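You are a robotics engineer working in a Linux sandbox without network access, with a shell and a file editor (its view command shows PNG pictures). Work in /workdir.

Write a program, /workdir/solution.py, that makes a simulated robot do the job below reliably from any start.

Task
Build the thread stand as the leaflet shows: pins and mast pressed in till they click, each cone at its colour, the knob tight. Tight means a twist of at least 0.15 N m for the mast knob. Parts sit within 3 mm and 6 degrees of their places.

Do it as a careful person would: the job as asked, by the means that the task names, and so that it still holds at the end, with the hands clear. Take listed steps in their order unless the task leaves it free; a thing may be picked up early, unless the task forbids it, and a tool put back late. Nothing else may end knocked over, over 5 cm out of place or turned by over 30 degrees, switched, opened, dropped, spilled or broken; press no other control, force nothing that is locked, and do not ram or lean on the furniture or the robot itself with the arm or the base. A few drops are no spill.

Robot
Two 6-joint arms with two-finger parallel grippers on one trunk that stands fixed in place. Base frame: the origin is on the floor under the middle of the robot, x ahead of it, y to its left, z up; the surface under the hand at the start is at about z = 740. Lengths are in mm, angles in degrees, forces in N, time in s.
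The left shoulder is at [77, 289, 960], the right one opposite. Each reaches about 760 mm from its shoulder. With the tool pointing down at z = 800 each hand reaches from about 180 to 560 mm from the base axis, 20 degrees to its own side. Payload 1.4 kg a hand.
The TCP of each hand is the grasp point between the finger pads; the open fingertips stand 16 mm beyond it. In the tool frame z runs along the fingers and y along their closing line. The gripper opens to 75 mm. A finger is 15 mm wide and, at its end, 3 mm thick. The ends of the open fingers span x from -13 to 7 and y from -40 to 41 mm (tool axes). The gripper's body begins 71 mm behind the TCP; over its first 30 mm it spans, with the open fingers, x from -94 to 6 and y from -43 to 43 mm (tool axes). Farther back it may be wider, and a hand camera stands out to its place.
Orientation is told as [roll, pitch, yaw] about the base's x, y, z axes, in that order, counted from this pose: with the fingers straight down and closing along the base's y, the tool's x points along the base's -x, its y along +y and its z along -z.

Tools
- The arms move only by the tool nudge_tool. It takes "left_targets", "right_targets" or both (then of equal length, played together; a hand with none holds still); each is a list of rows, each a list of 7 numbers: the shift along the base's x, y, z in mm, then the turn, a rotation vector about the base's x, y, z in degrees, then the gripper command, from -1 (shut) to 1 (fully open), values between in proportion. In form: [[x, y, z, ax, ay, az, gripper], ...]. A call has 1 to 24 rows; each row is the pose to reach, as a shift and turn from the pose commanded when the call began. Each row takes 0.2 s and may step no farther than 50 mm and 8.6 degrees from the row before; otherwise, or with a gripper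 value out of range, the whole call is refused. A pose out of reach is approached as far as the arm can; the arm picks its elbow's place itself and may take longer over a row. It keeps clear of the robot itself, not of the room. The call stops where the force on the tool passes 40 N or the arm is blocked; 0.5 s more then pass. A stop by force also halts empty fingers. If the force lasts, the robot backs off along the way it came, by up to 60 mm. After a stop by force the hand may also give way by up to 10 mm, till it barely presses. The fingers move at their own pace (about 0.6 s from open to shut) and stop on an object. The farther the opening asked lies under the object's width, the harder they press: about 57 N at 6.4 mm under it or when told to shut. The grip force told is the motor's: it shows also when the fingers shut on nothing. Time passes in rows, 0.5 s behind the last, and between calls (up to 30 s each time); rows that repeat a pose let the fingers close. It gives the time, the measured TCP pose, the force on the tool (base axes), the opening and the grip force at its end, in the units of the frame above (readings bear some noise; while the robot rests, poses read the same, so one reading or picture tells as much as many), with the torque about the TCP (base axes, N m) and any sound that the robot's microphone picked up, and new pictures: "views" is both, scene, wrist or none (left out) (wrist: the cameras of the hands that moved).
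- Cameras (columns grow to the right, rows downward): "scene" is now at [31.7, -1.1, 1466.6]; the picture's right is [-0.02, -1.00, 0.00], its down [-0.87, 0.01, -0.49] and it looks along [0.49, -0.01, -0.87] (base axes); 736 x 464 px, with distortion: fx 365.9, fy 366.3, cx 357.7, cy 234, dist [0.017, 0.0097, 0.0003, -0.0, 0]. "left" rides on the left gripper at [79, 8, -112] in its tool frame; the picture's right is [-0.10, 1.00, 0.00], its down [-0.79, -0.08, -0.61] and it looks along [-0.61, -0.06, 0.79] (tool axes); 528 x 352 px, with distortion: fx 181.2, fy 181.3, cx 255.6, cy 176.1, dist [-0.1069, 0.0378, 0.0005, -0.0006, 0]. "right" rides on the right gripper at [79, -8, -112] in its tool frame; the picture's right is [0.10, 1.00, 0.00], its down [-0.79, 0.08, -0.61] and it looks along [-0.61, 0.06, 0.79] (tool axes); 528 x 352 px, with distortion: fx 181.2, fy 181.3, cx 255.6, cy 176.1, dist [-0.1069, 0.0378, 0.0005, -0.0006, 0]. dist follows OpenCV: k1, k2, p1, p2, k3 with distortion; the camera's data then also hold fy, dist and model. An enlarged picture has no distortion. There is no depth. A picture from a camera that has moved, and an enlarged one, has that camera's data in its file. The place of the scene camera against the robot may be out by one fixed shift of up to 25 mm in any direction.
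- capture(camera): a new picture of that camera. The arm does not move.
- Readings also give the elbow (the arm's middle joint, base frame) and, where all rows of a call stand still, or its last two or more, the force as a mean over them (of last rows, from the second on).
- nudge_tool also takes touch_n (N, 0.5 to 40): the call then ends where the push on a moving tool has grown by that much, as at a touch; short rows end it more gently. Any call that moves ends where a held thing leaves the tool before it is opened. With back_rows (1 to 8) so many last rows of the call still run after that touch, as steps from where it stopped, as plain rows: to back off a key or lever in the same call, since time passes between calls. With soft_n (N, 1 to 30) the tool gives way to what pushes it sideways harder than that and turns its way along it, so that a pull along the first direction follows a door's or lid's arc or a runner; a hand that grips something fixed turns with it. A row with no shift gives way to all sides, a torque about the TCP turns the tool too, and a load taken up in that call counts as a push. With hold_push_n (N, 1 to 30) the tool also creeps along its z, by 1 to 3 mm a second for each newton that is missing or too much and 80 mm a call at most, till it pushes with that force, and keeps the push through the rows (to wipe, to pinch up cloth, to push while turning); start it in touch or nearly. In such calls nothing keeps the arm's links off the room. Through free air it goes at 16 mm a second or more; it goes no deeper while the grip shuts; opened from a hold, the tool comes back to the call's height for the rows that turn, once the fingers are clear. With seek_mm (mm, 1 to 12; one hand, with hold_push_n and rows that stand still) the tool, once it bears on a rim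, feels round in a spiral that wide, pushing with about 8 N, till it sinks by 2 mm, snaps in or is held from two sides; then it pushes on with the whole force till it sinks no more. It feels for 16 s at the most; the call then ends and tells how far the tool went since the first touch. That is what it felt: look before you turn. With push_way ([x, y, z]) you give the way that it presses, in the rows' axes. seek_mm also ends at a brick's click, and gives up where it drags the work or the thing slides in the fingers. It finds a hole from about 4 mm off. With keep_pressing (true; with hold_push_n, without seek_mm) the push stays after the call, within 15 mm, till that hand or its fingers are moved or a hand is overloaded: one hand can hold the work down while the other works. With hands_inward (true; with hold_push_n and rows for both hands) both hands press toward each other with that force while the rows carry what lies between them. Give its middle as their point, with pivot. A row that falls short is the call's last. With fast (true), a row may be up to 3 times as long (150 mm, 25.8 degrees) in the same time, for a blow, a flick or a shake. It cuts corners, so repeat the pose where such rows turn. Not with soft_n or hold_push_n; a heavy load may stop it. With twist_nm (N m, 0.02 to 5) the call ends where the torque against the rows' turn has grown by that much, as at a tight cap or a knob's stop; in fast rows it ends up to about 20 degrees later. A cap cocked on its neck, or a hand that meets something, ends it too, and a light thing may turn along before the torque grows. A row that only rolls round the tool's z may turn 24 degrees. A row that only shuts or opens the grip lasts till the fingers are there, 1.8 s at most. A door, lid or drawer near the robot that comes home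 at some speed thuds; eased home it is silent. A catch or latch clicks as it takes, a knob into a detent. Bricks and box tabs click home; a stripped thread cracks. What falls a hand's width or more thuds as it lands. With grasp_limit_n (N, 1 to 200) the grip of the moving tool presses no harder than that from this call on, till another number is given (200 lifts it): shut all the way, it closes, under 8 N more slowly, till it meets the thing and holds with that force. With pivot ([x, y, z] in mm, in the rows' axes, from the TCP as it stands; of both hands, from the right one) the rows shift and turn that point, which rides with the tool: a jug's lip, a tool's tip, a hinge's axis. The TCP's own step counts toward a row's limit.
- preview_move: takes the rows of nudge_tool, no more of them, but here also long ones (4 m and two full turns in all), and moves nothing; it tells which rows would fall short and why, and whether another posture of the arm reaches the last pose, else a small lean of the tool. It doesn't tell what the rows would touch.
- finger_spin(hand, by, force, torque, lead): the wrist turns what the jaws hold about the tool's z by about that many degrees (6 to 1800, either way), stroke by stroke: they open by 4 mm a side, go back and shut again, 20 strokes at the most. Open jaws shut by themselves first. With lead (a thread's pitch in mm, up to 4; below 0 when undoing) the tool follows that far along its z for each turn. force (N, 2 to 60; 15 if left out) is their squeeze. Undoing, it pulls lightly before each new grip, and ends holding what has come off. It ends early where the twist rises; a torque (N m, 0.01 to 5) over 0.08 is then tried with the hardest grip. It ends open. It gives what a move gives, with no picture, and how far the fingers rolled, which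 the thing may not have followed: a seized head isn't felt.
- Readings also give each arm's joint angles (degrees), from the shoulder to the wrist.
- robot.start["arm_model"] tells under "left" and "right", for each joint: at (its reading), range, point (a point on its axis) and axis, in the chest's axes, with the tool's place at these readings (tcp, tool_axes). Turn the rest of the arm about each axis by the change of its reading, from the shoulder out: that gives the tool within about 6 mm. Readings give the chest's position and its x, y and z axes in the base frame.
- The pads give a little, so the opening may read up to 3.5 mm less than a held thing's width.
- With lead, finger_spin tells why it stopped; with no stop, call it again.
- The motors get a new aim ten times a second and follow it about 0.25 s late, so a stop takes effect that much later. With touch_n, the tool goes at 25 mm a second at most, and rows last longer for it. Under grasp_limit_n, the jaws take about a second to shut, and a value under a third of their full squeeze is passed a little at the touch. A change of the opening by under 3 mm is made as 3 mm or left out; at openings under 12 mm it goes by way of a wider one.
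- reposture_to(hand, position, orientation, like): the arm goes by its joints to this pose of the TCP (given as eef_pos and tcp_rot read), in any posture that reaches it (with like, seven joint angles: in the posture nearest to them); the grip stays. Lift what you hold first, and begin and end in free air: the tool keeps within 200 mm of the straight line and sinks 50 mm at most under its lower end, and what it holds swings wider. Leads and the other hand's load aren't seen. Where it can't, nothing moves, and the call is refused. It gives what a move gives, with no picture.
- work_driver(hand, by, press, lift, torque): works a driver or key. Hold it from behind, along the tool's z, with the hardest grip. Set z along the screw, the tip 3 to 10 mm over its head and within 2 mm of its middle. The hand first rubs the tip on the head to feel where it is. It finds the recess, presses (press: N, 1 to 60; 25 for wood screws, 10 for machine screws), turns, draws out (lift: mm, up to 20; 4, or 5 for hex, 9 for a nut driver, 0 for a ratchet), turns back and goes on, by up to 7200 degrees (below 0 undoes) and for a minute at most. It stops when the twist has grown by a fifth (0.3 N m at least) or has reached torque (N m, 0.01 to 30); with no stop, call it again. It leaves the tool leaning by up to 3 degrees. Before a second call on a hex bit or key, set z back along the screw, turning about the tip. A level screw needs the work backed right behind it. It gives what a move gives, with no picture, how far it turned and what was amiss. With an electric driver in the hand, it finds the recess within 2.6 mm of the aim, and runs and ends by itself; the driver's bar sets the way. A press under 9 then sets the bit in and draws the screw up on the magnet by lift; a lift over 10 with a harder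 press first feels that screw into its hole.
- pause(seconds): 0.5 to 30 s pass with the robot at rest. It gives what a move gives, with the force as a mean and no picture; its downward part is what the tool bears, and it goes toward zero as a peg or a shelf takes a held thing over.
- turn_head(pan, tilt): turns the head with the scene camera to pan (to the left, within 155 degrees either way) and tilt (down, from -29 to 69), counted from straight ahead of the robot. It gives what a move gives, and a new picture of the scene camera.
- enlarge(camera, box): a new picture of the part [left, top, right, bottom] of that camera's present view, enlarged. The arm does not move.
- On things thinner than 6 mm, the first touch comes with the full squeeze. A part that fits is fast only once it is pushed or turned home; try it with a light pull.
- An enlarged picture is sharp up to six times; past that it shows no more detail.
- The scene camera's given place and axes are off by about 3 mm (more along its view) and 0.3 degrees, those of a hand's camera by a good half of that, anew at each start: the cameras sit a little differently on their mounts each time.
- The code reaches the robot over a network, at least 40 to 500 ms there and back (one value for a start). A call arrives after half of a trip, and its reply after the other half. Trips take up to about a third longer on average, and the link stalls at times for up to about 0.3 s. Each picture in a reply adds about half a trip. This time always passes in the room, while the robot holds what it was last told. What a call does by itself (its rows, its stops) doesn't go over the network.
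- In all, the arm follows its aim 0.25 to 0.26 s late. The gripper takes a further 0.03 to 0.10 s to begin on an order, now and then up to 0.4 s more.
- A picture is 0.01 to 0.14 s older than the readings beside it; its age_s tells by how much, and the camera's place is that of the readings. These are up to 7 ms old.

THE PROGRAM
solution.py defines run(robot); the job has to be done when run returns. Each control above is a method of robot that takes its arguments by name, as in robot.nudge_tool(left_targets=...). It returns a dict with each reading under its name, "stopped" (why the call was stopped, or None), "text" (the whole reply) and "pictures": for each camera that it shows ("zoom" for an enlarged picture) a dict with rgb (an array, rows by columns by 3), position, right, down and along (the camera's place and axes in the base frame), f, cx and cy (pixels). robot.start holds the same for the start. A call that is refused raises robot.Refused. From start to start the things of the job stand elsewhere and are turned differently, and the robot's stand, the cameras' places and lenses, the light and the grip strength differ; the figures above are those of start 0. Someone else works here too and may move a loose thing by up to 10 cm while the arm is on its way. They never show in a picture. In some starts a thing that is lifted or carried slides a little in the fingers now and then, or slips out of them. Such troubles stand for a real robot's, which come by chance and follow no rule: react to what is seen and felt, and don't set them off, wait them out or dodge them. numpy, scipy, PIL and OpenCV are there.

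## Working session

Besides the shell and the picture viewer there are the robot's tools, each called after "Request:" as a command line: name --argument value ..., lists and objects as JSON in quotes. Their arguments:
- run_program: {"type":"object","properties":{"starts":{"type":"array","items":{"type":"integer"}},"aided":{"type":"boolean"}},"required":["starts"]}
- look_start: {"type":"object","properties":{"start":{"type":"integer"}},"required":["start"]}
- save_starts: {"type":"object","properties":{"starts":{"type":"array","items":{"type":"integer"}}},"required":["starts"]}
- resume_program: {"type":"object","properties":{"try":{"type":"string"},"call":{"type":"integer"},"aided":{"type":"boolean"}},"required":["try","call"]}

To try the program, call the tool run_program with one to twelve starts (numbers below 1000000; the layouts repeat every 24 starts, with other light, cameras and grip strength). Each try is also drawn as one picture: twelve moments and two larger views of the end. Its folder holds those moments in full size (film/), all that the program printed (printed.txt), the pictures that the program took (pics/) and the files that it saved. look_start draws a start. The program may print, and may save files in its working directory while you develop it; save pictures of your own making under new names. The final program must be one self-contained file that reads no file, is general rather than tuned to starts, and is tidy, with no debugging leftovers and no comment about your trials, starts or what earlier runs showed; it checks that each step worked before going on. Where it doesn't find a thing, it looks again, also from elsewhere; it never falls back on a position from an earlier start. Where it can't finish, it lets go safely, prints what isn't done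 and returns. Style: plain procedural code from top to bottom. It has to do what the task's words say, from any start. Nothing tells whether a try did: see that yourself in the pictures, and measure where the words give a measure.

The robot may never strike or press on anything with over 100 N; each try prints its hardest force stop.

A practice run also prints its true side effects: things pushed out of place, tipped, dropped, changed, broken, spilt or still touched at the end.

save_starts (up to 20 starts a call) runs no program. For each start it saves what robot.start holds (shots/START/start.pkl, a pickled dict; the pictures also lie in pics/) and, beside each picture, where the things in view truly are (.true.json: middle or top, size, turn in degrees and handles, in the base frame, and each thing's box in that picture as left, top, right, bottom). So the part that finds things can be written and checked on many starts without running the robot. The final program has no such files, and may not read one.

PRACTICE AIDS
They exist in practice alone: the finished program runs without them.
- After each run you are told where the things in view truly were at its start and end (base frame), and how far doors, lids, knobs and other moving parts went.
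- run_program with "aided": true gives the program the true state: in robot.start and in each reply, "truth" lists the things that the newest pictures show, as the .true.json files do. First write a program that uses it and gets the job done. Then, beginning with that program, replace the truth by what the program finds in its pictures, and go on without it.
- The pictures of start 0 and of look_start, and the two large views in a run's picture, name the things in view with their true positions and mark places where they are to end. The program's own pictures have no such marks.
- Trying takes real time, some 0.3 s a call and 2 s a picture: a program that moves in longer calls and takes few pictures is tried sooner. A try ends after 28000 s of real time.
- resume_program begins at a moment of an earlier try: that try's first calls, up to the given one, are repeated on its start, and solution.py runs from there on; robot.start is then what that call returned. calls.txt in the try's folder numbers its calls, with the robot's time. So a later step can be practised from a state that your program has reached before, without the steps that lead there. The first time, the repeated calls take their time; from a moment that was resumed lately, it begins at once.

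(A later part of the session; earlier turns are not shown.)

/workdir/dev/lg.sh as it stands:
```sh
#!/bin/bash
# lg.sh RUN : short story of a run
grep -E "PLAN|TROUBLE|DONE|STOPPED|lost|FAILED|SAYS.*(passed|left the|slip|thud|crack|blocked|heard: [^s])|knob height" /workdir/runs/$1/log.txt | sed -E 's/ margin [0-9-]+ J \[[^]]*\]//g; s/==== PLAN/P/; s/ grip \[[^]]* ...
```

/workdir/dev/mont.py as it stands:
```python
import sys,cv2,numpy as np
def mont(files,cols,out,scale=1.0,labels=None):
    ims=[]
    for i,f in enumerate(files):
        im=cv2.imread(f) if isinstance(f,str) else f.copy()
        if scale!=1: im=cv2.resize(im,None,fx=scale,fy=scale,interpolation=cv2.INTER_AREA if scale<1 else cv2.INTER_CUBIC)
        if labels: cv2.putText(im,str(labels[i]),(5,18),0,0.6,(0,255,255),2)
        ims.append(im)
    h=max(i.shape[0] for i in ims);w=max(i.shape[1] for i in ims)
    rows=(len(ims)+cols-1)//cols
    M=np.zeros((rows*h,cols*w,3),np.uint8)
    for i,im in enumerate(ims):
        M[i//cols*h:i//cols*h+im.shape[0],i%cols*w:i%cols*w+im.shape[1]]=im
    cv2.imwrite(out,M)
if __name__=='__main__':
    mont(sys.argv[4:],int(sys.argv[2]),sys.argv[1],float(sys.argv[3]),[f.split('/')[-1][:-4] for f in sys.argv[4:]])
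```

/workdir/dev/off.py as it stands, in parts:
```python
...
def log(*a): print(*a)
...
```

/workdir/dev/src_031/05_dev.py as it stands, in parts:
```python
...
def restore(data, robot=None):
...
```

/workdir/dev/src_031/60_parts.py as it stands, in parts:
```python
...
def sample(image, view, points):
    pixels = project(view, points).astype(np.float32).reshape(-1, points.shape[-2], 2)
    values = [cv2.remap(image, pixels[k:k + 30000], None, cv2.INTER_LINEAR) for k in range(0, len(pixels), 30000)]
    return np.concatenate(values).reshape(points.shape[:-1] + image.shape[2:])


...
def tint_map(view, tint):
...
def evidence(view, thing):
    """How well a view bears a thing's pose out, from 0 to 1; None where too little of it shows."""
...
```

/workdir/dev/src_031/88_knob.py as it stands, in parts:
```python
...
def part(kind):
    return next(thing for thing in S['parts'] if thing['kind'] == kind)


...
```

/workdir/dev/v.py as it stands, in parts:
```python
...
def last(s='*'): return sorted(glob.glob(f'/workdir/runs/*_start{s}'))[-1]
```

View /tmp/m.png

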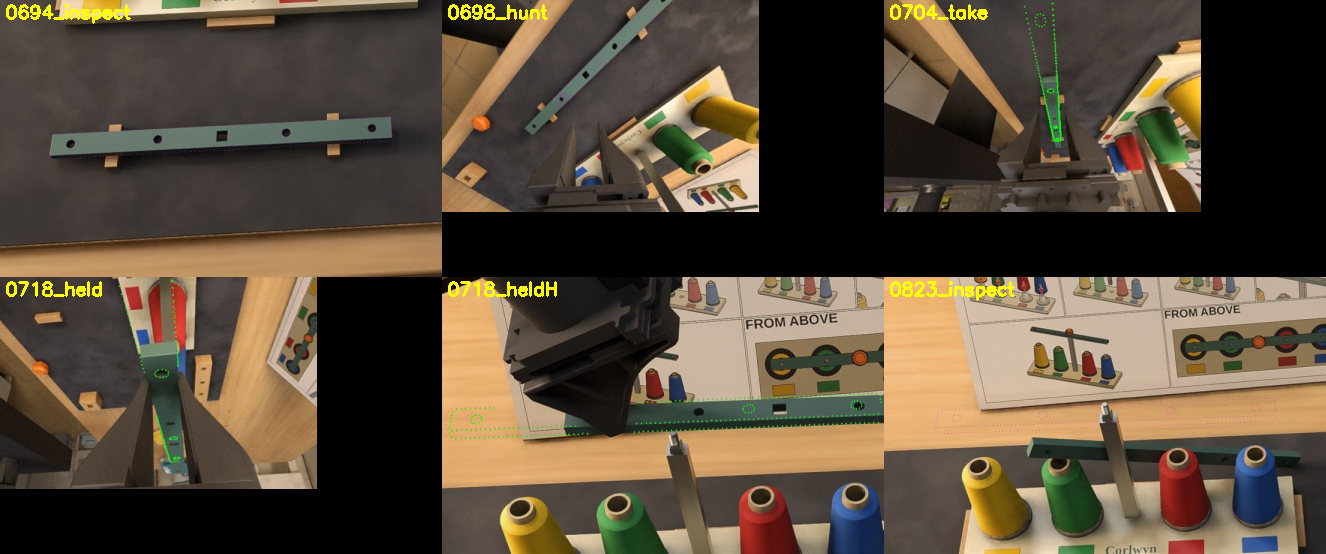

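```bash
cd /workdir/dev; cat off.py; cat > b1.py <<'E'
from off import *
import glob,sys,re
for f in sorted(glob.glob('../runs/03[013]_start*/*_inspect.pkl')):
    n=int(f.split('/')[-1][:4]); d=f.rsplit('/',1)[0]
    if not any(l.startswith(f'[{n} ') and 'inspect bar' in l for l in open(d+'/log.txt')): continue
    view,_=restore(f); t=part('bar')
    tm=tint_map(view,'bar'); p=t['pose']
    pts=np.array([p[0]+p[1]@[x,y,8.] for x in (-4,4) for y in range(-125,126,7) if min(abs(abs(y)-c) for c in (0,52,122))>8])
    h=sample(view['hsv'],view,pts)
    print(d[-12:],n,'hsv',np.round(np.percentile(h,[10,50,90],axis=0).T.ravel(),2).tolist(),'ev',round(evidence(view,t) or 0,2), 'z',round(p[0][2]))
E
python3 b1.py 2>&1 | sed 's/000000[0-9]*//g; s/99999[0-9]*//g' | cut -c1-200
```

```text
"""offline harness: from off import *"""
import sys,glob,pickle,os
sys.path.insert(0,'/workdir/dev')
from mont import mont
for f in ['/workdir/dev/src/10_head.py','/workdir/dev/src/05_dev.py']+sorted(glob.glob('/workdir/dev/src/[2-9]*.py')):
    exec(compile(open(f).read(),f,'exec'))
def log(*a): print(*a)
class Fake:
    def __init__(s,start): s.start=start
def load_start(n):
    st=pickle.load(open(f'/workdir/shots/{n%24}/start.pkl','rb'))
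    S.clear(); S.update(robot=Fake(st),reading=st,fixed=[],parts=[],head_error=np.zeros(6)); start_arms(); return st
def survey(n):
    load_start(n); d=pickle.load(open(f'/workdir/runs/006_start{n}/survey.pkl','rb'))
    b=[t for t in d['truth'] if t['name']=='thread guide bar'][0]['centre']; S['true_base']=(np.array([b[0]+170,b[1]-10,769.]),EYE3)
    S['head']=d['scene']; vs=[view_of(p,'scene') for p in d['tiles']+d['close']]
    whole=view_of(d['scene'],'scene')
    S['base']=spot_base(whole); fit_base([whole],(10,10,3,15,.1,.1),(7,5,4,3,2,2))
    for v in vs: v['pose']=displaced(camera_pose(v),S['head_error'])
    S['labels']=('yellow','green','red','blue')
    sh=fit_base(vs[:8],(5,5,1,8,.25,.25),(8,6,4,3,2,1.5),S['labels'])
    for v in vs+[whole]: v['pose']=displaced(camera_pose(v),S['head_error'])
    S['marks']=placed(base_edges(S['labels']),S['base'])
    S['fixed']=[dict(kind='mat',pose=on_base(-70,0,TABLE-DECK)),dict(kind='cleats',pose=on_base(-9.5,0,MAT-DECK)),dict(kind='base',pose=on_base(-9.5,0,MAT-DECK))]
    return d,vs,whole
def from_truth(p): return compose(compose(S['base'],inverse(S['true_base'])),(np.array(p,float),EYE3))
def draw(view,*sets,box=None,k=1):
    im=np.ascontiguousarray(view['rgb'][:,:,::-1]); o=np.zeros(2)
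    if box is not None:
        px=project(view,box); o=np.maximum(px.min(0)-12,0).astype(int); e=(px.max(0)+12).astype(int); im=im[o[1]:e[1],o[0]:e[0]]
        k=min(520/im.shape[0],600/im.shape[1])
    im=cv2.resize(im,None,fx=k,fy=k,interpolation=cv2.INTER_CUBIC)
    for i,e in enumerate(sets):
        for p in project(view,e[:,:3]): cv2.circle(im,tuple(np.round(np.clip((p-o+.5)*k-.5,-999,9999)).astype(int)),1,[(255,0,255),(0,255,0),(0,0,255)][i%3],-1)
    return im
def revive(v):
    v=dict(v); v['image']=cv2.GaussianBlur(v['rgb'].astype(np.float32)/255,(0,0),.6); return v
def over(n):
    load_start(n); d=pickle.load(open(f'/workdir/runs/011_start{n}/over.pkl','rb')); S.update(d['S']); S['grey']={}
    d['whole']=revive(d['whole']); d['over']=revive(d['over']); d['close']=[(t,revive(v)) for t,v in d['close']]; balance(d['over']); return d
def with_news(f,first=None):
    """restore an old survey pickle and give it the news map from the run's first survey"""
    first=first or sorted(glob.glob(os.path.dirname(f)+'/*_survey.pkl'))[0]
    restore(f); hd=[t['handled'] for t in S['parts']]
    b,_=restore(first); vac=cv2.erode(uncovered(b,[t for t,h in zip(S['parts'],hd) if h]),np.ones((5,5))); back=cv2.GaussianBlur(b['image'],(0,0),1)
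    fs=[x for x in sorted(glob.glob(os.path.dirname(f)+'/*_survey.pkl')) if os.path.basename(x)[:4]>=os.path.basename(f)[:4]]
    o,_=restore(f if f.endswith('survey.pkl') or not fs else fs[0]); v,t=restore(f)
    now=cv2.GaussianBlur(o['image'],(0,0),1); ch=np.linalg.norm(now-back,axis=2)>.015+.05*np.linalg.norm(now+back,axis=2)
    o['news']=np.where(ch,.15,-.35*vac).astype(np.float32); S.update(overview=v if f.endswith('survey.pkl') else o,vacant=vac,backdrop=back); S['overview']['news']=o['news']
    return v,t
030_start102 607 hsv [159.79, 162.38, 164.65, 0.2, 0.24, 0.26, 0.44, 0.48, 0.52] ev 0.75 z 759
030_start102 653 hsv [160.98, 163.02, 165.18, 0.25, 0.27, 0.28, 0.47, 0.49, 0.53] ev 0.55 z 917
030_start105 671 hsv [161.31, 162.92, 164.78, 0.23, 0.25, 0.27, 0.44, 0.47, 0.5] ev 0.79 z 759
030_start105 707 hsv [162.0, 163.08, 164.24, 0.26, 0.28, 0.29, 0.46, 0.48, 0.51] ev 0.92 z 917
030_start107 650 hsv [162.55, 163.68, 166.96, 0.2, 0.24, 0.27, 0.45, 0.48, 0.51] ev 0.78 z 759
030_start107 683 hsv [163.36, 165.39, 166.66, 0.24, 0.27, 0.3, 0.45, 0.47, 0.5] ev 0.87 z 917
030_start108 616 hsv [164.34, 165.04, 166.24, 0.24, 0.26, 0.28, 0.46, 0.49, 0.52] ev 0.79 z 759
030_start108 649 hsv [163.69, 164.73, 166.18, 0.26, 0.29, 0.31, 0.46, 0.48, 0.51] ev 0.89 z 917
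030_start112 617 hsv [164.51, 167.91, 170.13, 0.23, 0.26, 0.28, 0.46, 0.48, 0.52] ev 0.81 z 759
030_start112 652 hsv [165.06, 167.27, 168.87, 0.26, 0.28, 0.3, 0.46, 0.47, 0.5] ev 0.72 z 917
030_start114 584 hsv [164.74, 165.78, 168.78, 0.19, 0.23, 0.26, 0.46, 0.51, 0.56] ev 0.78 z 759
030_start114 620 hsv [164.02, 164.6, 167.99, 0.23, 0.27, 0.29, 0.47, 0.5, 0.55] ev 0.76 z 917
030_start119 658 hsv [159.28, 163.23, 164.38, 0.2, 0.24, 0.27, 0.46, 0.48, 0.52] ev 0.85 z 759
030_start119 703 hsv [159.91, 163.61, 165.01, 0.25, 0.27, 0.29, 0.46, 0.47, 0.51] ev 0.69 z 917
/030_start96 601 hsv [166.77, 168.41, 170.28, 0.22, 0.24, 0.26, 0.46, 0.49, 0.5] ev 0.78 z 759
/030_start96 668 hsv [165.22, 167.33, 168.72, 0.24, 0.26, 0.28, 0.45, 0.47, 0.5] ev 0.62 z 917
/030_start99 590 hsv [164.77, 166.51, 170.19, 0.21, 0.26, 0.28, 0.43, 0.47, 0.52] ev 0.66 z 759
/030_start99 607 hsv [27.89, 182.54, 253.95, 0.01, 0.03, 0.41, 0.2, 0.26, 0.66] ev 0 z 759
/030_start99 655 hsv [164.16, 165.26, 169.24, 0.26, 0.28, 0.3, 0.45, 0.48, 0.53] ev 0.83 z 917
033_start124 596 hsv [160.67, 162.38, 163.49, 0.19, 0.23, 0.26, 0.45, 0.47, 0.5] ev 0.83 z 759
033_start124 626 hsv [152.56, 161.48, 164.06, 0.24, 0.25, 0.3, 0.25, 0.46, 0.49] ev 0.39 z 917
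033_start125 652 hsv [161.26, 164.72, 168.53, 0.2, 0.23, 0.26, 0.48, 0.52, 0.55] ev 0.82 z 759
033_start125 669 hsv [162.33, 165.66, 168.8, 0.2, 0.23, 0.26, 0.48, 0.52, 0.55] ev 0.82 z 759
033_start125 720 hsv [161.14, 164.22, 166.03, 0.23, 0.26, 0.28, 0.47, 0.49, 0.52] ev 0.71 z 917
033_start127 587 hsv [162.5, 163.71, 165.05, 0.18, 0.23, 0.25, 0.45, 0.47, 0.51] ev 0.87 z 759
033_start127 622 hsv [149.98, 163.33, 164.4, 0.17, 0.25, 0.28, 0.39, 0.45, 0.49] ev 0.33 z 917
033_start128 591 hsv [162.09, 162.7, 166.36, 0.21, 0.25, 0.26, 0.47, 0.49, 0.52] ev 0.83 z 759
033_start128 640 hsv [160.77, 162.03, 165.03, 0.26, 0.28, 0.3, 0.47, 0.48, 0.5] ev 0.84 z 917
033_start130 796 hsv [161.8, 165.0, 167.02, 0.21, 0.22, 0.23, 0.45, 0.46, 0.47] ev 0.79 z 759
033_start130 825 hsv [162.52, 163.19, 165.5, 0.23, 0.24, 0.27, 0.46, 0.48, 0.49] ev 0.64 z 917
033_start133 763 hsv [162.18, 164.65, 166.5, 0.17, 0.19, 0.23, 0.47, 0.5, 0.51] ev 0.76 z 759
033_start133 793 hsv [166.13, 167.58, 168.82, 0.19, 0.22, 0.26, 0.48, 0.52, 0.55] ev 0.81 z 917
033_start134 694 hsv [167.58, 169.16, 170.81, 0.23, 0.24, 0.26, 0.47, 0.5, 0.51] ev 0.6 z 759
033_start134 823 hsv [36.81, 37.88, 38.28, 0.4, 0.42, 0.43, 0.74, 0.79, 0.85] ev 0 z 917
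033_start137 596 hsv [162.2, 163.11, 164.71, 0.19, 0.23, 0.25, 0.46, 0.49, 0.53] ev 0.76 z 759
033_start137 669 hsv [161.6, 162.7, 163.39, 0.23, 0.26, 0.28, 0.47, 0.49, 0.53] ev 0.59 z 917
033_start139 616 hsv [162.29, 163.77, 166.05, 0.2, 0.24, 0.27, 0.46, 0.5, 0.54] ev 0.82 z 759
033_start139 644 hsv [161.64, 164.62, 166.06, 0.25, 0.27, 0.28, 0.46, 0.48, 0.52] ev 0.58 z 917
033_start140 695 hsv [162.26, 162.76, 164.02, 0.19, 0.23, 0.25, 0.45, 0.47, 0.5] ev 0.79 z 759
033_start140 746 hsv [161.99, 162.54, 163.27, 0.22, 0.26, 0.28, 0.44, 0.45, 0.49] ev 0.59 z 917
033_start146 629 hsv [165.24, 167.52, 169.72, 0.21, 0.23, 0.26, 0.47, 0.51, 0.54] ev 0.82 z 759
033_start146 661 hsv [163.13, 164.57, 166.85, 0.25, 0.26, 0.29, 0.46, 0.48, 0.52] ev 0.73 z 917
```

```bash
cd /workdir/dev; grep -h "inspect bar" ../runs/0[23][0-9]_start*/log.txt | grep True | sed -E 's/ +/ /g' | awk '{print $6,$7}' | sort -k2 -n | head -20; echo; grep -h "inspect bar" ../runs/03[0-9]_start*/log.txt | grep False | sed -E 's/ +/ /g' | sort -k7 -n | head; echo; grep -H -A1 "say dip" ../runs/03[03]_start*/log.txt >/dev/null; python3 - <<'E'
import glob,re
for f in sorted(glob.glob('/workdir/runs/0[23]*_start*/log.txt')):
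    cur=None; last=None
    for l in open(f):
        if '==== PLAN' in l: cur=l.split('PLAN')[1].split()[0]
        if cur=='bar' and 'say dip [' in l: last=l
        if cur=='bar' and 'bar above' in l and last: print(f.split('/')[3], re.sub(r' +',' ',last.split('say dip')[1].split('read')[0]), last.split('tilt')[1].split()[0], l.split()[-1])
E
```

```text
-0.46 0.16
0.12 0.23
0.24 0.31
1.14 0.93
0.79 0.95
1.05 0.95
1.12 0.95
1.17 0.95
0.83 0.96
1.0 0.96
1.0 0.96
0.87 0.97
0.94 0.97
0.99 0.97
0.99 0.97
1.0 0.97
1.01 0.97
1.03 0.97
1.05 0.97
1.06 0.97

[607 859s] say inspect bar -0.17 0.02 [ 0.5 -0. 0. 0. -0. -0.2] False
[694 1263s] say inspect bar 0.64 0.86 [ 0.3 -0. -0. 0. 0. 0. ] False
[616 1030s] say inspect bar 0.83 0.87 [ 0.4 0. -0. -0. 0.1 -0. ] False
[650 937s] say inspect bar 0.83 0.88 [ 0.2 0.1 -0. -0. 0.1 -0. ] False
[607 1024s] say inspect bar 0.81 0.89 [ 0.3 0.1 0. -0. -0. -0. ] False
[671 1001s] say inspect bar 0.83 0.9 [ 0.3 0. -0. -0. 0. -0. ] False
[796 1233s] say inspect bar 0.84 0.9 [-1.6 -3.7 -0. -0. -0. 0.5] False
[584 890s] say inspect bar 0.83 0.91 [ 0.3 0.1 -0. -0. 0. -0. ] False
[590 830s] say inspect bar 0.7 0.91 [ 0.3 0.1 -0. -0. 0.1 -0. ] False
[616 1070s] say inspect bar 0.86 0.91 [ 0.4 0.2 -0. -0. 0. -0. ] False

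021_start28  [ 0.8 -0.2 7. ]  1.15 0.24
021_start31  [-0.8 -0.8 5.8]  0.63 1.34
021_start43  [-1.7 -1.3 4.6]  0.88 0.49
021_start44  [-1.4 -0.6 8.1]  0.82 -0.41
023_start39  [ 0.6 -1.6 7.3]  0.73 8.48
023_start39  [-1.2 -0.3 6. ]  1.09 0.52
023_start52  [-0.5 -0.4 8.3]  0.4 2.16
023_start55  [-1.4 -0.7 5.5]  0.75 0.43
023_start56  [ 0.1 -1.9 9.2]  1.79 8.09
023_start56  [-0. 0.6 4.7]  1.8 1.16
023_start67  [-1.5 -1.2 6. ]  0.95 9.29
023_start67  [-1.3 -0.8 6.4]  0.76 -0.84
023_start68  [-1.8 -0.1 4.1]  2.47 -0.63
023_start85  [1.9 1.6 8.4]  1.47 2.56
023_start85  [-0.2 1.9 8.5]  1.11 8.74
023_start85  [ 2.3 -0.2 8.3]  1.72 -0.32
024_start24  [-0.1 0.6 9.2]  0.18 0.5
024_start26  [-2.2 -0.5 4.9]  0.94 8.19
024_start26  [-1.2 -0.5 5.6]  0.98 0.57
024_start30  [-0.8 1. 6.1]  0.61 0.1
024_start35  [-1.3 -1.8 8.4]  1.07 -0.09
024_start40  [-0.1 1. 9.2]  1.53 8.01
024_start40  [-0.7 0.1 9.1]  0.68 1.13
024_start46  [ 0. -0.5 7.4]  1.2 0.01
024_start47  [-1.9 -1.1 8. ]  1.87 -0.31
026_start36  [-0.8 1.3 9.4]  1.34 0.16
026_start49  [-0.5 0.2 8.2]  1.52 4.09
026_start49  [-1. -1.6 7.8]  0.44 3.86
026_start49  [-0.4 0.2 8.5]  1.3 -1.12
026_start50  [-1.2 -0.9 6. ]  0.53 0.72
026_start53  [ 0.8 -0.4 6.9]  1.8 8.63
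026_start53  [ 0.6 -0.4 6. ]  1.44 10.11
026_start53  [-2.6 -0.5 5.1]  0.41 0.55
026_start54  [0.3 0.2 8.4]  1.61 0.61
026_start59  [-0.6 -1.8 8.6]  1.27 0.21
026_start66  [ 1.2 -0.2 8.7]  1.06 0.61
026_start70  [-2.5 -0.2 8.9]  0.46 -0.23
029_start17  [-1.8 0.4 6.7]  1.16 -0.27
029_start20  [3.1 2. 7.2]  3.32 -4.36
029_start21  [ 0.7 -0.1 10.3]  1.49 0.17
029_start24  [ 2. -0.3 8.8]  1.68 -0.6
029_start27  [-1.4 -0.6 10.2]  1.01 0.24
029_start30  [0.3 0.1 8.4]  1.03 2.87
029_start31  [-0.7 0.3 8.7]  1.13 1.3
030_start102  [ 1.5 -1.4 8.5]  1.71 7.01
030_start102  [0.3 0.2 7.3]  1.12 -0.05
030_start105  [-1.7 -1.6 4.2]  0.59 0.11
030_start107  [-0.7 0.8 9. ]  1.23 0.37
030_start108  [0.4 1.7 8.6]  1.62 2.17
030_start112  [ 0.4 -0.7 10.7]  2.49 -0.2
030_start114  [-1.2 0.9 7.9]  0.6 0.59
030_start119  [-1.8 0.5 9.1]  0.91 8.68
030_start119  [-1.3 0.4 5.2]  0.52 0.47
030_start96  [ 1.8 -0.7 8.4]  1.56 8.08
030_start96  [-1.6 -0.1 6.8]  0.41 9.15
030_start96  [ 2.1 0.3 10.9]  2.24 0.92
030_start99  [ 0.7 -0.3 8.1]  1.79 7.31
030_start99  [-0.8 0.2 7.6]  0.99 -0.91
033_start124  [ 0.2 -0.7 10.5]  1.8 0.74
033_start125  [-1. 0.4 6. ]  0.8 2.31
033_start125  [-0.9 0.2 6.4]  1.1 1.1
033_start127  [-0.9 -0.7 7.4]  1.31 0.42
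033_start128  [ 1.5 -0.1 8.9]  1.78 7.04
033_start128  [-1.9 0.4 4.3]  0.97 0.39
033_start130  [-1. 0.4 4.6]  1.04 -0.11
033_start133  [-0.9 -0. 5.3]  1.4 0.53
033_start134  [ 3.5 -2.2 10.3]  2.33 1.56
033_start137  [ 0.9 -0. 8.3]  0.27 -0.02
033_start139  [-0.6 0.7 9.3]  1.09 0.97
033_start140  [-1.5 -0.1 5.3]  0.12 7.06
033_start140  [-1.8 0.5 5.2]  1.49 0.3
033_start146  [-1.8 -0.8 6.6]  0.29 0.86
```

```bash
cd /workdir/dev; ./lg.sh 033_start135 220 | tail -14; grep -E "^\[(40[0-9]|45[0-9]|46[0-9]) " ../runs/033_start135/log.txt | grep -v -E "locate|travel|settle" | cut -c1-200; cat g3.py; ls ../runs/033_start135/*_survey.pkl | tail -5
```

```text
[258 411s] P disc left 8.25 from [-195. 325. -10.] up to [ -0. 122. 0.] last tilt 15 > tilt 15
[287 458s] DONE disc [ 0.9 -0.7 0. ]
[293 458s] P holder right 9.74 from [-174. -235. -18.] up to [ -0. 122. 5.] last tilt 22 > tilt 23
[322 513s] DONE holder [1.8 0.3 0. ]
[322 513s] P holder right 9.49 from [ -99. -378. -29.] up to [-0. 52. 5.] last tilt 22 > tilt 23
[324 518s] locate FAILED
[351 559s] DONE holder [ 0.4 -0.7 0. ]
[351 559s] P holder right 24.9 from [ 83. -400. -16.] LYING to [-97. 60. -4.] VIA tilt 15 > tilt 1
[354 574s] locate FAILED
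[376 608s] P holder right 12.97 from [-96. 62. -4.] LYING to [ 0. -52. 5.] last tilt 53 > tilt 45
[405 660s] DONE holder [ 1.3 -0.5 0. ]
[421 684s] locate FAILED
[471 751s] locate FAILED
[504 794s] STOPPED a holder is out of reach ['holders', 'cones', 'mast', 'guide bar', 'knob', 'last check']
[405 660s] say inspect holder 0.84 0.96 [ 1.3 -0.5  0.   0.  -0.1 -0. ] True
[405 660s] say DONE holder [ 1.3 -0.5  0. ]
[405 660s] say HUNT holder
[408 667s] found holder 0.0
[452 724s] found holder 0.0
[454 728s] say HUNT holder
[457 733s] found holder 0.59 [ 200. -226.  -15.] [ 1.  -0.1 -0.1]
[458 733s] found holder 0.61 [ 208. -236.  -15.] [-0.2  1.  -0.1]
[461 737s] found holder 0.73 [153.  86. -15.] [ 0.1 -1.  -0.1]
[462 737s] found holder 0.5 [151.  91. -15.] [ 0.2 -1.  -0.1]
[465 742s] found holder 0.6 [-44. -77.  14.] [-0.1 -1.  -0.1]
[466 742s] found holder 0.54 [  15. -157.   12.] [ 0.   1.  -0.1]
[469 747s] found holder 0.0
from off import *
v,_=restore('/workdir/runs/030_start98/0678_survey.pkl')
t=[p for p in S['parts'] if p.get('colour')=='yellow'][0]
print(t['pose'][0],t['pose'][1][:,2],middle_of(t), [ (h,shoulder(h),S[h]['errors'][:9]) for h in HANDS])
print([ (f['kind'],f['pose'][0]) for f in S['fixed'] if f['kind']=='leaflet'])
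poses,widths,ex=grasps('cone')
for hand in HANDS:
    places,axes=twins('cone',t['pose']); tools=compose((places[:,None],axes[:,None]),poses)
    margin=reach_margin(hand,tools); a=margin>0
    b=a&(tools[1][...,2,2]<-.2); c=b&(np.abs(tools[1][...,2,1])<.55)
    print(hand,a.sum(),b.sum(),c.sum(), margin[(tools[1][...,2,2]<-.2)&(np.abs(tools[1][...,2,1])<.55)].max())
    if c.any():
        ch=tools[0][c],tools[1][c]; pts,rad=arm_points(hand,ch,np.broadcast_to(widths+14,c.shape)[c])
        for o in standing_things([t]):
            g=gaps(pts,rad,[o],25.)
            if (g<0).any(): print('  ',o['kind'],(g<0).mean().round(2),g.max().round())
        print('  table',((pts[...,2]-rad).min(1)-TABLE).max())
    print(np.isfinite(grasp_costs(hand,t,t['pose'])[0]).sum())
../runs/033_start135/0351_survey.pkl
../runs/033_start135/0376_survey.pkl
../runs/033_start135/0405_survey.pkl
../runs/033_start135/0454_survey.pkl
../runs/033_start135/0504_survey.pkl
```

```bash
cd /workdir/dev; grep -E "holder|HUNT|lost" ../runs/033_start135/log.txt | grep -v -E "take holder|held holder" | cut -c1-230 | head -70; R=../runs/033_start135; f=$(ls $R/*_survey.jpg | head -1); python3 mont.py /tmp/m.png 2 1.0 $f $R/0293_survey.jpg $R/0351_survey.jpg $R/0405_survey.jpg
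```

```text
[8 5s] found holder 0.99 [  84. -400.  -15.] [-0.1 -1.  -0.1]
[8 5s] found holder 0.9 [ -99. -378.  -29.] [-0. -0.  1.]
[8 5s] found holder 0.9 [-145. -381.  -15.] [-0.1 -1.  -0.1]
[8 5s] found holder 0.85 [-174. -235.  -18.] [-0.  0.  1.]
[289 458s] say inspect holder 0.75 0.79 [-0.5  0.4 -0.  -0.2 -0.2  1.5] False
[290 458s] say inspect holder 0.95 0.94 [0.1 0.  0.  0.1 0.1 0. ] False
[291 458s] say inspect holder 0.47 0.42 [ 1.4 -0.3 -0.   0.1  0.6 -4.3] False
[291 458s] found holder 0.0
[292 458s] say inspect holder 0.82 0.98 [ 0.2  0.2  0.  -0.1 -0.1 -0. ] False
[292 458s] found holder 0.72 [ 13. 126.  14.] [ 0.1  1.  -0.1]
[293 458s] say inspect holder 0.52 0.39 [-2.5  0.  -0.  -0.1 -1.2 -8.2] False
[293 458s] found holder 0.85 [178. -57. -15.] [-0.2  1.  -0.1]
[293 458s] ==== PLAN holder right 9.74 from [-174. -235.  -18.] up to [ -0. 122.   5.] last grip [-3.5 -3.5 19.5] tilt 22 margin 42 J [ -9.  13. 145.   9.  74. -53.] > tilt 23 margin 36 J [39. 59. 59. 39. 94.  8.] cpu 60
[322 513s] say inspect holder 0.84 0.97 [ 1.8  0.3  0.   0.1 -0.1 -0. ] True
[322 513s] say DONE holder [1.8 0.3 0. ]
[322 513s] ==== PLAN holder right 9.49 from [ -99. -378.  -29.] up to [-0. 52.  5.] last grip [-6.3  1.7 30.2] tilt 22 margin 132 J [-27.  28. 122.   8.  87. -11.] > tilt 23 margin 74 J [32. 47. 78. 32. 92.  2.] cpu 63
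[351 559s] say inspect holder 0.83 0.96 [ 0.4 -0.7  0.   0.  -0.1  0. ] True
[351 559s] say DONE holder [ 0.4 -0.7  0. ]
[351 559s] ==== PLAN holder right 24.9 from [  83. -400.  -16.] LYING to [-97.  60.  -4.] VIA grip [-10.8  -2.9  15. ] tilt 15 margin 51 J [ -18.   59.   67.   39.   89. -101.] > tilt 1 margin 78 J [37. 51. 79. 49. 91. 37.] cpu 71
[376 608s] say inspect holder 0.99 0.93 [ 0.9  1.9 -0.  -0.3  0.1  1.8] False
[376 608s] ==== PLAN holder right 12.97 from [-96.  62.  -4.] LYING to [  0. -52.   5.] last grip [-6.   0.  23.5] tilt 53 margin 102 J [ 53.  34. 130. -24. 130.  37.] > tilt 45 margin 67 J [ 41.  52.  93.  31. 138. -96.] cpu 73
[405 660s] say inspect holder 0.84 0.96 [ 1.3 -0.5  0.   0.  -0.1 -0. ] True
[405 660s] say DONE holder [ 1.3 -0.5  0. ]
[405 660s] say HUNT holder
[408 667s] found holder 0.0
[411 670s] found holder 0.56 [ 27. -91.  20.] [-0.9 -0.  -0.4]
[412 670s] found holder 0.57 [  27. -146.   14.] [-1.  -0.1 -0.1]
[415 675s] found holder 0.58 [-44. -77.  14.] [-0.1 -1.  -0.1]
[416 675s] found holder 0.52 [  14. -157.   13.] [ 0.   1.  -0.1]
[419 680s] found holder 0.0
[422 684s] found holder 0.71 [ 201. -225.    1.] [ 0. -0. -1.]
[423 684s] found holder 0.69 [ 245. -202.  -15.] [ 0.2 -1.  -0.1]
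[426 688s] found holder 0.0
[429 692s] found holder 0.75 [-155. -394.  -29.] [0. 0. 1.]
[430 692s] found holder 0.69 [-155. -395.  -29.] [0. 0. 1.]
[434 701s] found holder 0.57 [ 26. 148.  14.] [-1.   0.1 -0.1]
[435 701s] found holder 0.0
[438 706s] found holder 0.56 [ 20. 148.  14.] [-1.   0.1 -0.1]
[439 706s] found holder 0.55 [ 10. 155.  13.] [ 0.2 -1.  -0.1]
[442 711s] found holder 0.61 [-48. 157.  13.] [-0.  -1.  -0.1]
[443 711s] found holder 0.59 [  5. 157.  12.] [ 0.  -1.  -0.1]
[446 717s] found holder 0.0
[449 720s] found holder 0.0
[452 724s] found holder 0.0
[454 728s] say HUNT holder
[457 733s] found holder 0.59 [ 200. -226.  -15.] [ 1.  -0.1 -0.1]
[458 733s] found holder 0.61 [ 208. -236.  -15.] [-0.2  1.  -0.1]
[461 737s] found holder 0.73 [153.  86. -15.] [ 0.1 -1.  -0.1]
[462 737s] found holder 0.5 [151.  91. -15.] [ 0.2 -1.  -0.1]
[465 742s] found holder 0.6 [-44. -77.  14.] [-0.1 -1.  -0.1]
[466 742s] found holder 0.54 [  15. -157.   12.] [ 0.   1.  -0.1]
[469 747s] found holder 0.0
[472 751s] found holder 0.76 [ 193. -226.  -15.] [ 0.9  0.3 -0.1]
[473 751s] found holder 0.74 [ 249. -201.  -12.] [ 0.2 -1.  -0.2]
[476 755s] found holder 0.0
[479 758s] found holder 0.73 [-155. -394.  -29.] [ 0. -0.  1.]
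[480 758s] found holder 0.65 [-155. -395.  -29.] [0. 0. 1.]
[484 767s] found holder 0.62 [ 27. 150.  19.] [-0.9 -0.  -0.4]
[485 767s] found holder 0.0
[488 772s] found holder 0.61 [ 11. 157.  13.] [ 0.2 -1.  -0.1]
[489 772s] found holder 0.54 [ 11. 155.  14.] [ 0.2 -1.  -0.1]
[492 777s] found holder 0.62 [-48. 157.  13.] [-0.  -1.  -0.1]
[493 777s] found holder 0.6 [  5. 157.  12.] [ 0.  -1.  -0.1]
[496 783s] found holder 0.0
[499 786s] found holder 0.0
[502 790s] found holder 0.0
[504 794s] say STOPPED a holder is out of reach ['holders', 'cones', 'mast', 'guide bar', 'knob', 'last check']
```

View /tmp/m.png

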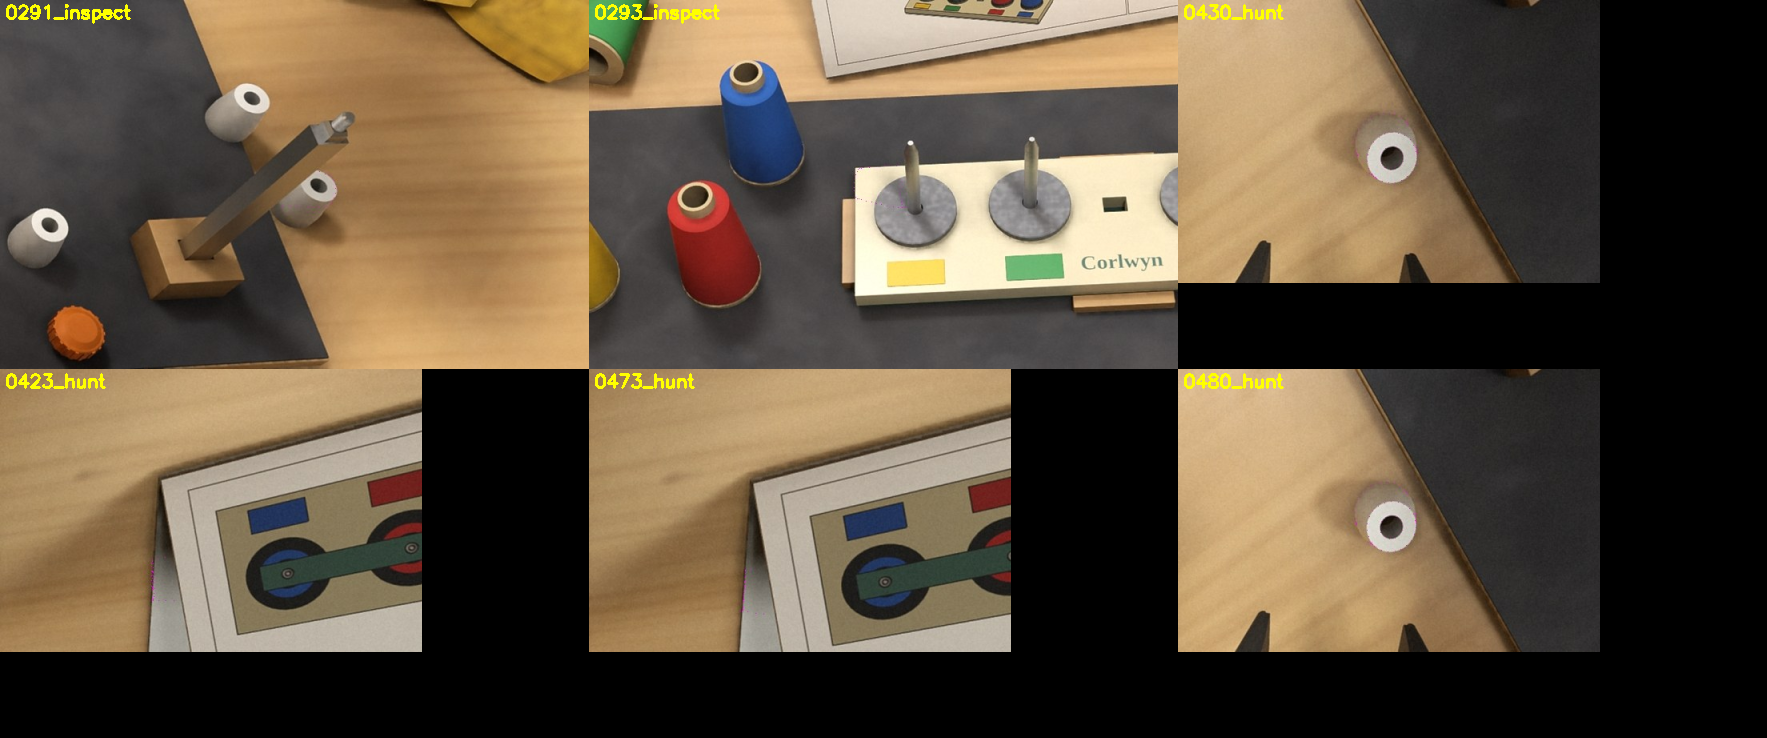

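```bash
cd /workdir/dev; R=../runs/033_start135; python3 mont.py /tmp/m.png 3 0.8 $R/0291_inspect.jpg $R/0293_inspect.jpg $R/0430_hunt.jpg $R/0423_hunt.jpg $R/0473_hunt.jpg $R/0480_hunt.jpg; cat src/30_cameras.py | sed -n 1,80p
```

```text
# ---------------------------------------------------------------- cameras and edges

GREY = np.array([.33, .34, .33])


def camera_pose(picture):
    axes = np.stack([picture['right'], picture['down'], picture['along']], 1)
    u, _, v = np.linalg.svd(axes)
    return np.array(picture['position'], float), u @ v


def project(view, points, pose=None):
    place, axes = view['pose'] if pose is None else pose
    local = (np.asarray(points, float) - place) @ axes
    depth = np.maximum(local[..., 2], 1.)
    x, y = local[..., 0] / depth, local[..., 1] / depth
    if 'dist' in view:
        r2 = np.minimum(x * x + y * y, 4.)
        k = 1 + r2 * (view['dist'][0] + r2 * view['dist'][1])
        x, y = k * x, k * y
    return np.stack([view['f'] * x + view['cx'], view.get('fy', view['f']) * y + view['cy']], -1)


def in_view(view, points, border=4):
    height, width = view['rgb'].shape[:2]
    pixels = project(view, points)
    ray = np.asarray(points, float) - view['pose'][0]
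    ahead = ray @ view['pose'][1][:, 2] > .4 * np.linalg.norm(ray, axis=-1)
    return ahead & (pixels >= border).all(-1) & (pixels <= [width - 1 - border, height - 1 - border]).all(-1)




def true_camera(picture, camera):
    """A camera's true pose, as far as that is known."""
    if camera == 'scene':
        return displaced(camera_pose(picture), S['head_error'])
    return compose(tool(camera), S[camera]['mount'])


def view_of(picture, camera):
    view = dict(picture, camera=camera, pose=true_camera(picture, camera), cx=picture['cx'] - .5, cy=picture['cy'] - .5,
                image=cv2.GaussianBlur(picture['rgb'].astype(np.float32) / 255, (0, 0), .6))
    view['blocked'] = hand_mask(view)
    return view


def lens_of(camera):
    return S['head'] if camera == 'scene' else S[camera]['lens']


def enlarged(camera, box=None):
    """A sharp picture of a box of a camera's view, or of all of it."""
    height, width = lens_of(camera)['rgb'].shape[:2]
    left, top, right, bottom = (0, 0, width - 1, height - 1) if box is None else box
    wide = min(max(right - left, (bottom - top) * width / height, width / 6), width - 1)
    high = wide * (height - 1) / (width - 1)
    x = np.clip((left + right - wide) / 2, 0, width - 1 - wide)
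    y = np.clip((top + bottom - high) / 2, 0, height - 1 - high)
    reply = S['robot'].enlarge(camera=camera, box=[float(v) for v in (x, y, x + wide, y + high)])
    return view_of(reply['pictures']['zoom'], camera)


def close_up(camera, points, margin=10.):
    """A sharp picture that just shows the points, with a margin in mm round them."""
    lens = lens_of(camera)
    pose = true_camera(lens, camera)
    points = np.atleast_2d(points)
    pixels = project(lens, points, pose)
    spare = margin * lens['f'] / np.linalg.norm(points - pose[0], axis=1).min()
    return enlarged(camera, np.r_[pixels.min(0) - spare, pixels.max(0) + spare])


# An edge sample is a row: its point, the way out of the shape, the way along the edge, and the colour
# step expected on the way out (zeros: any step).

def line_edge(start, end, outward, spacing, step=(0, 0, 0)):
    start, end = np.asarray(start, float), np.asarray(end, float)
    count = max(2, int(length(end - start) / spacing))
```

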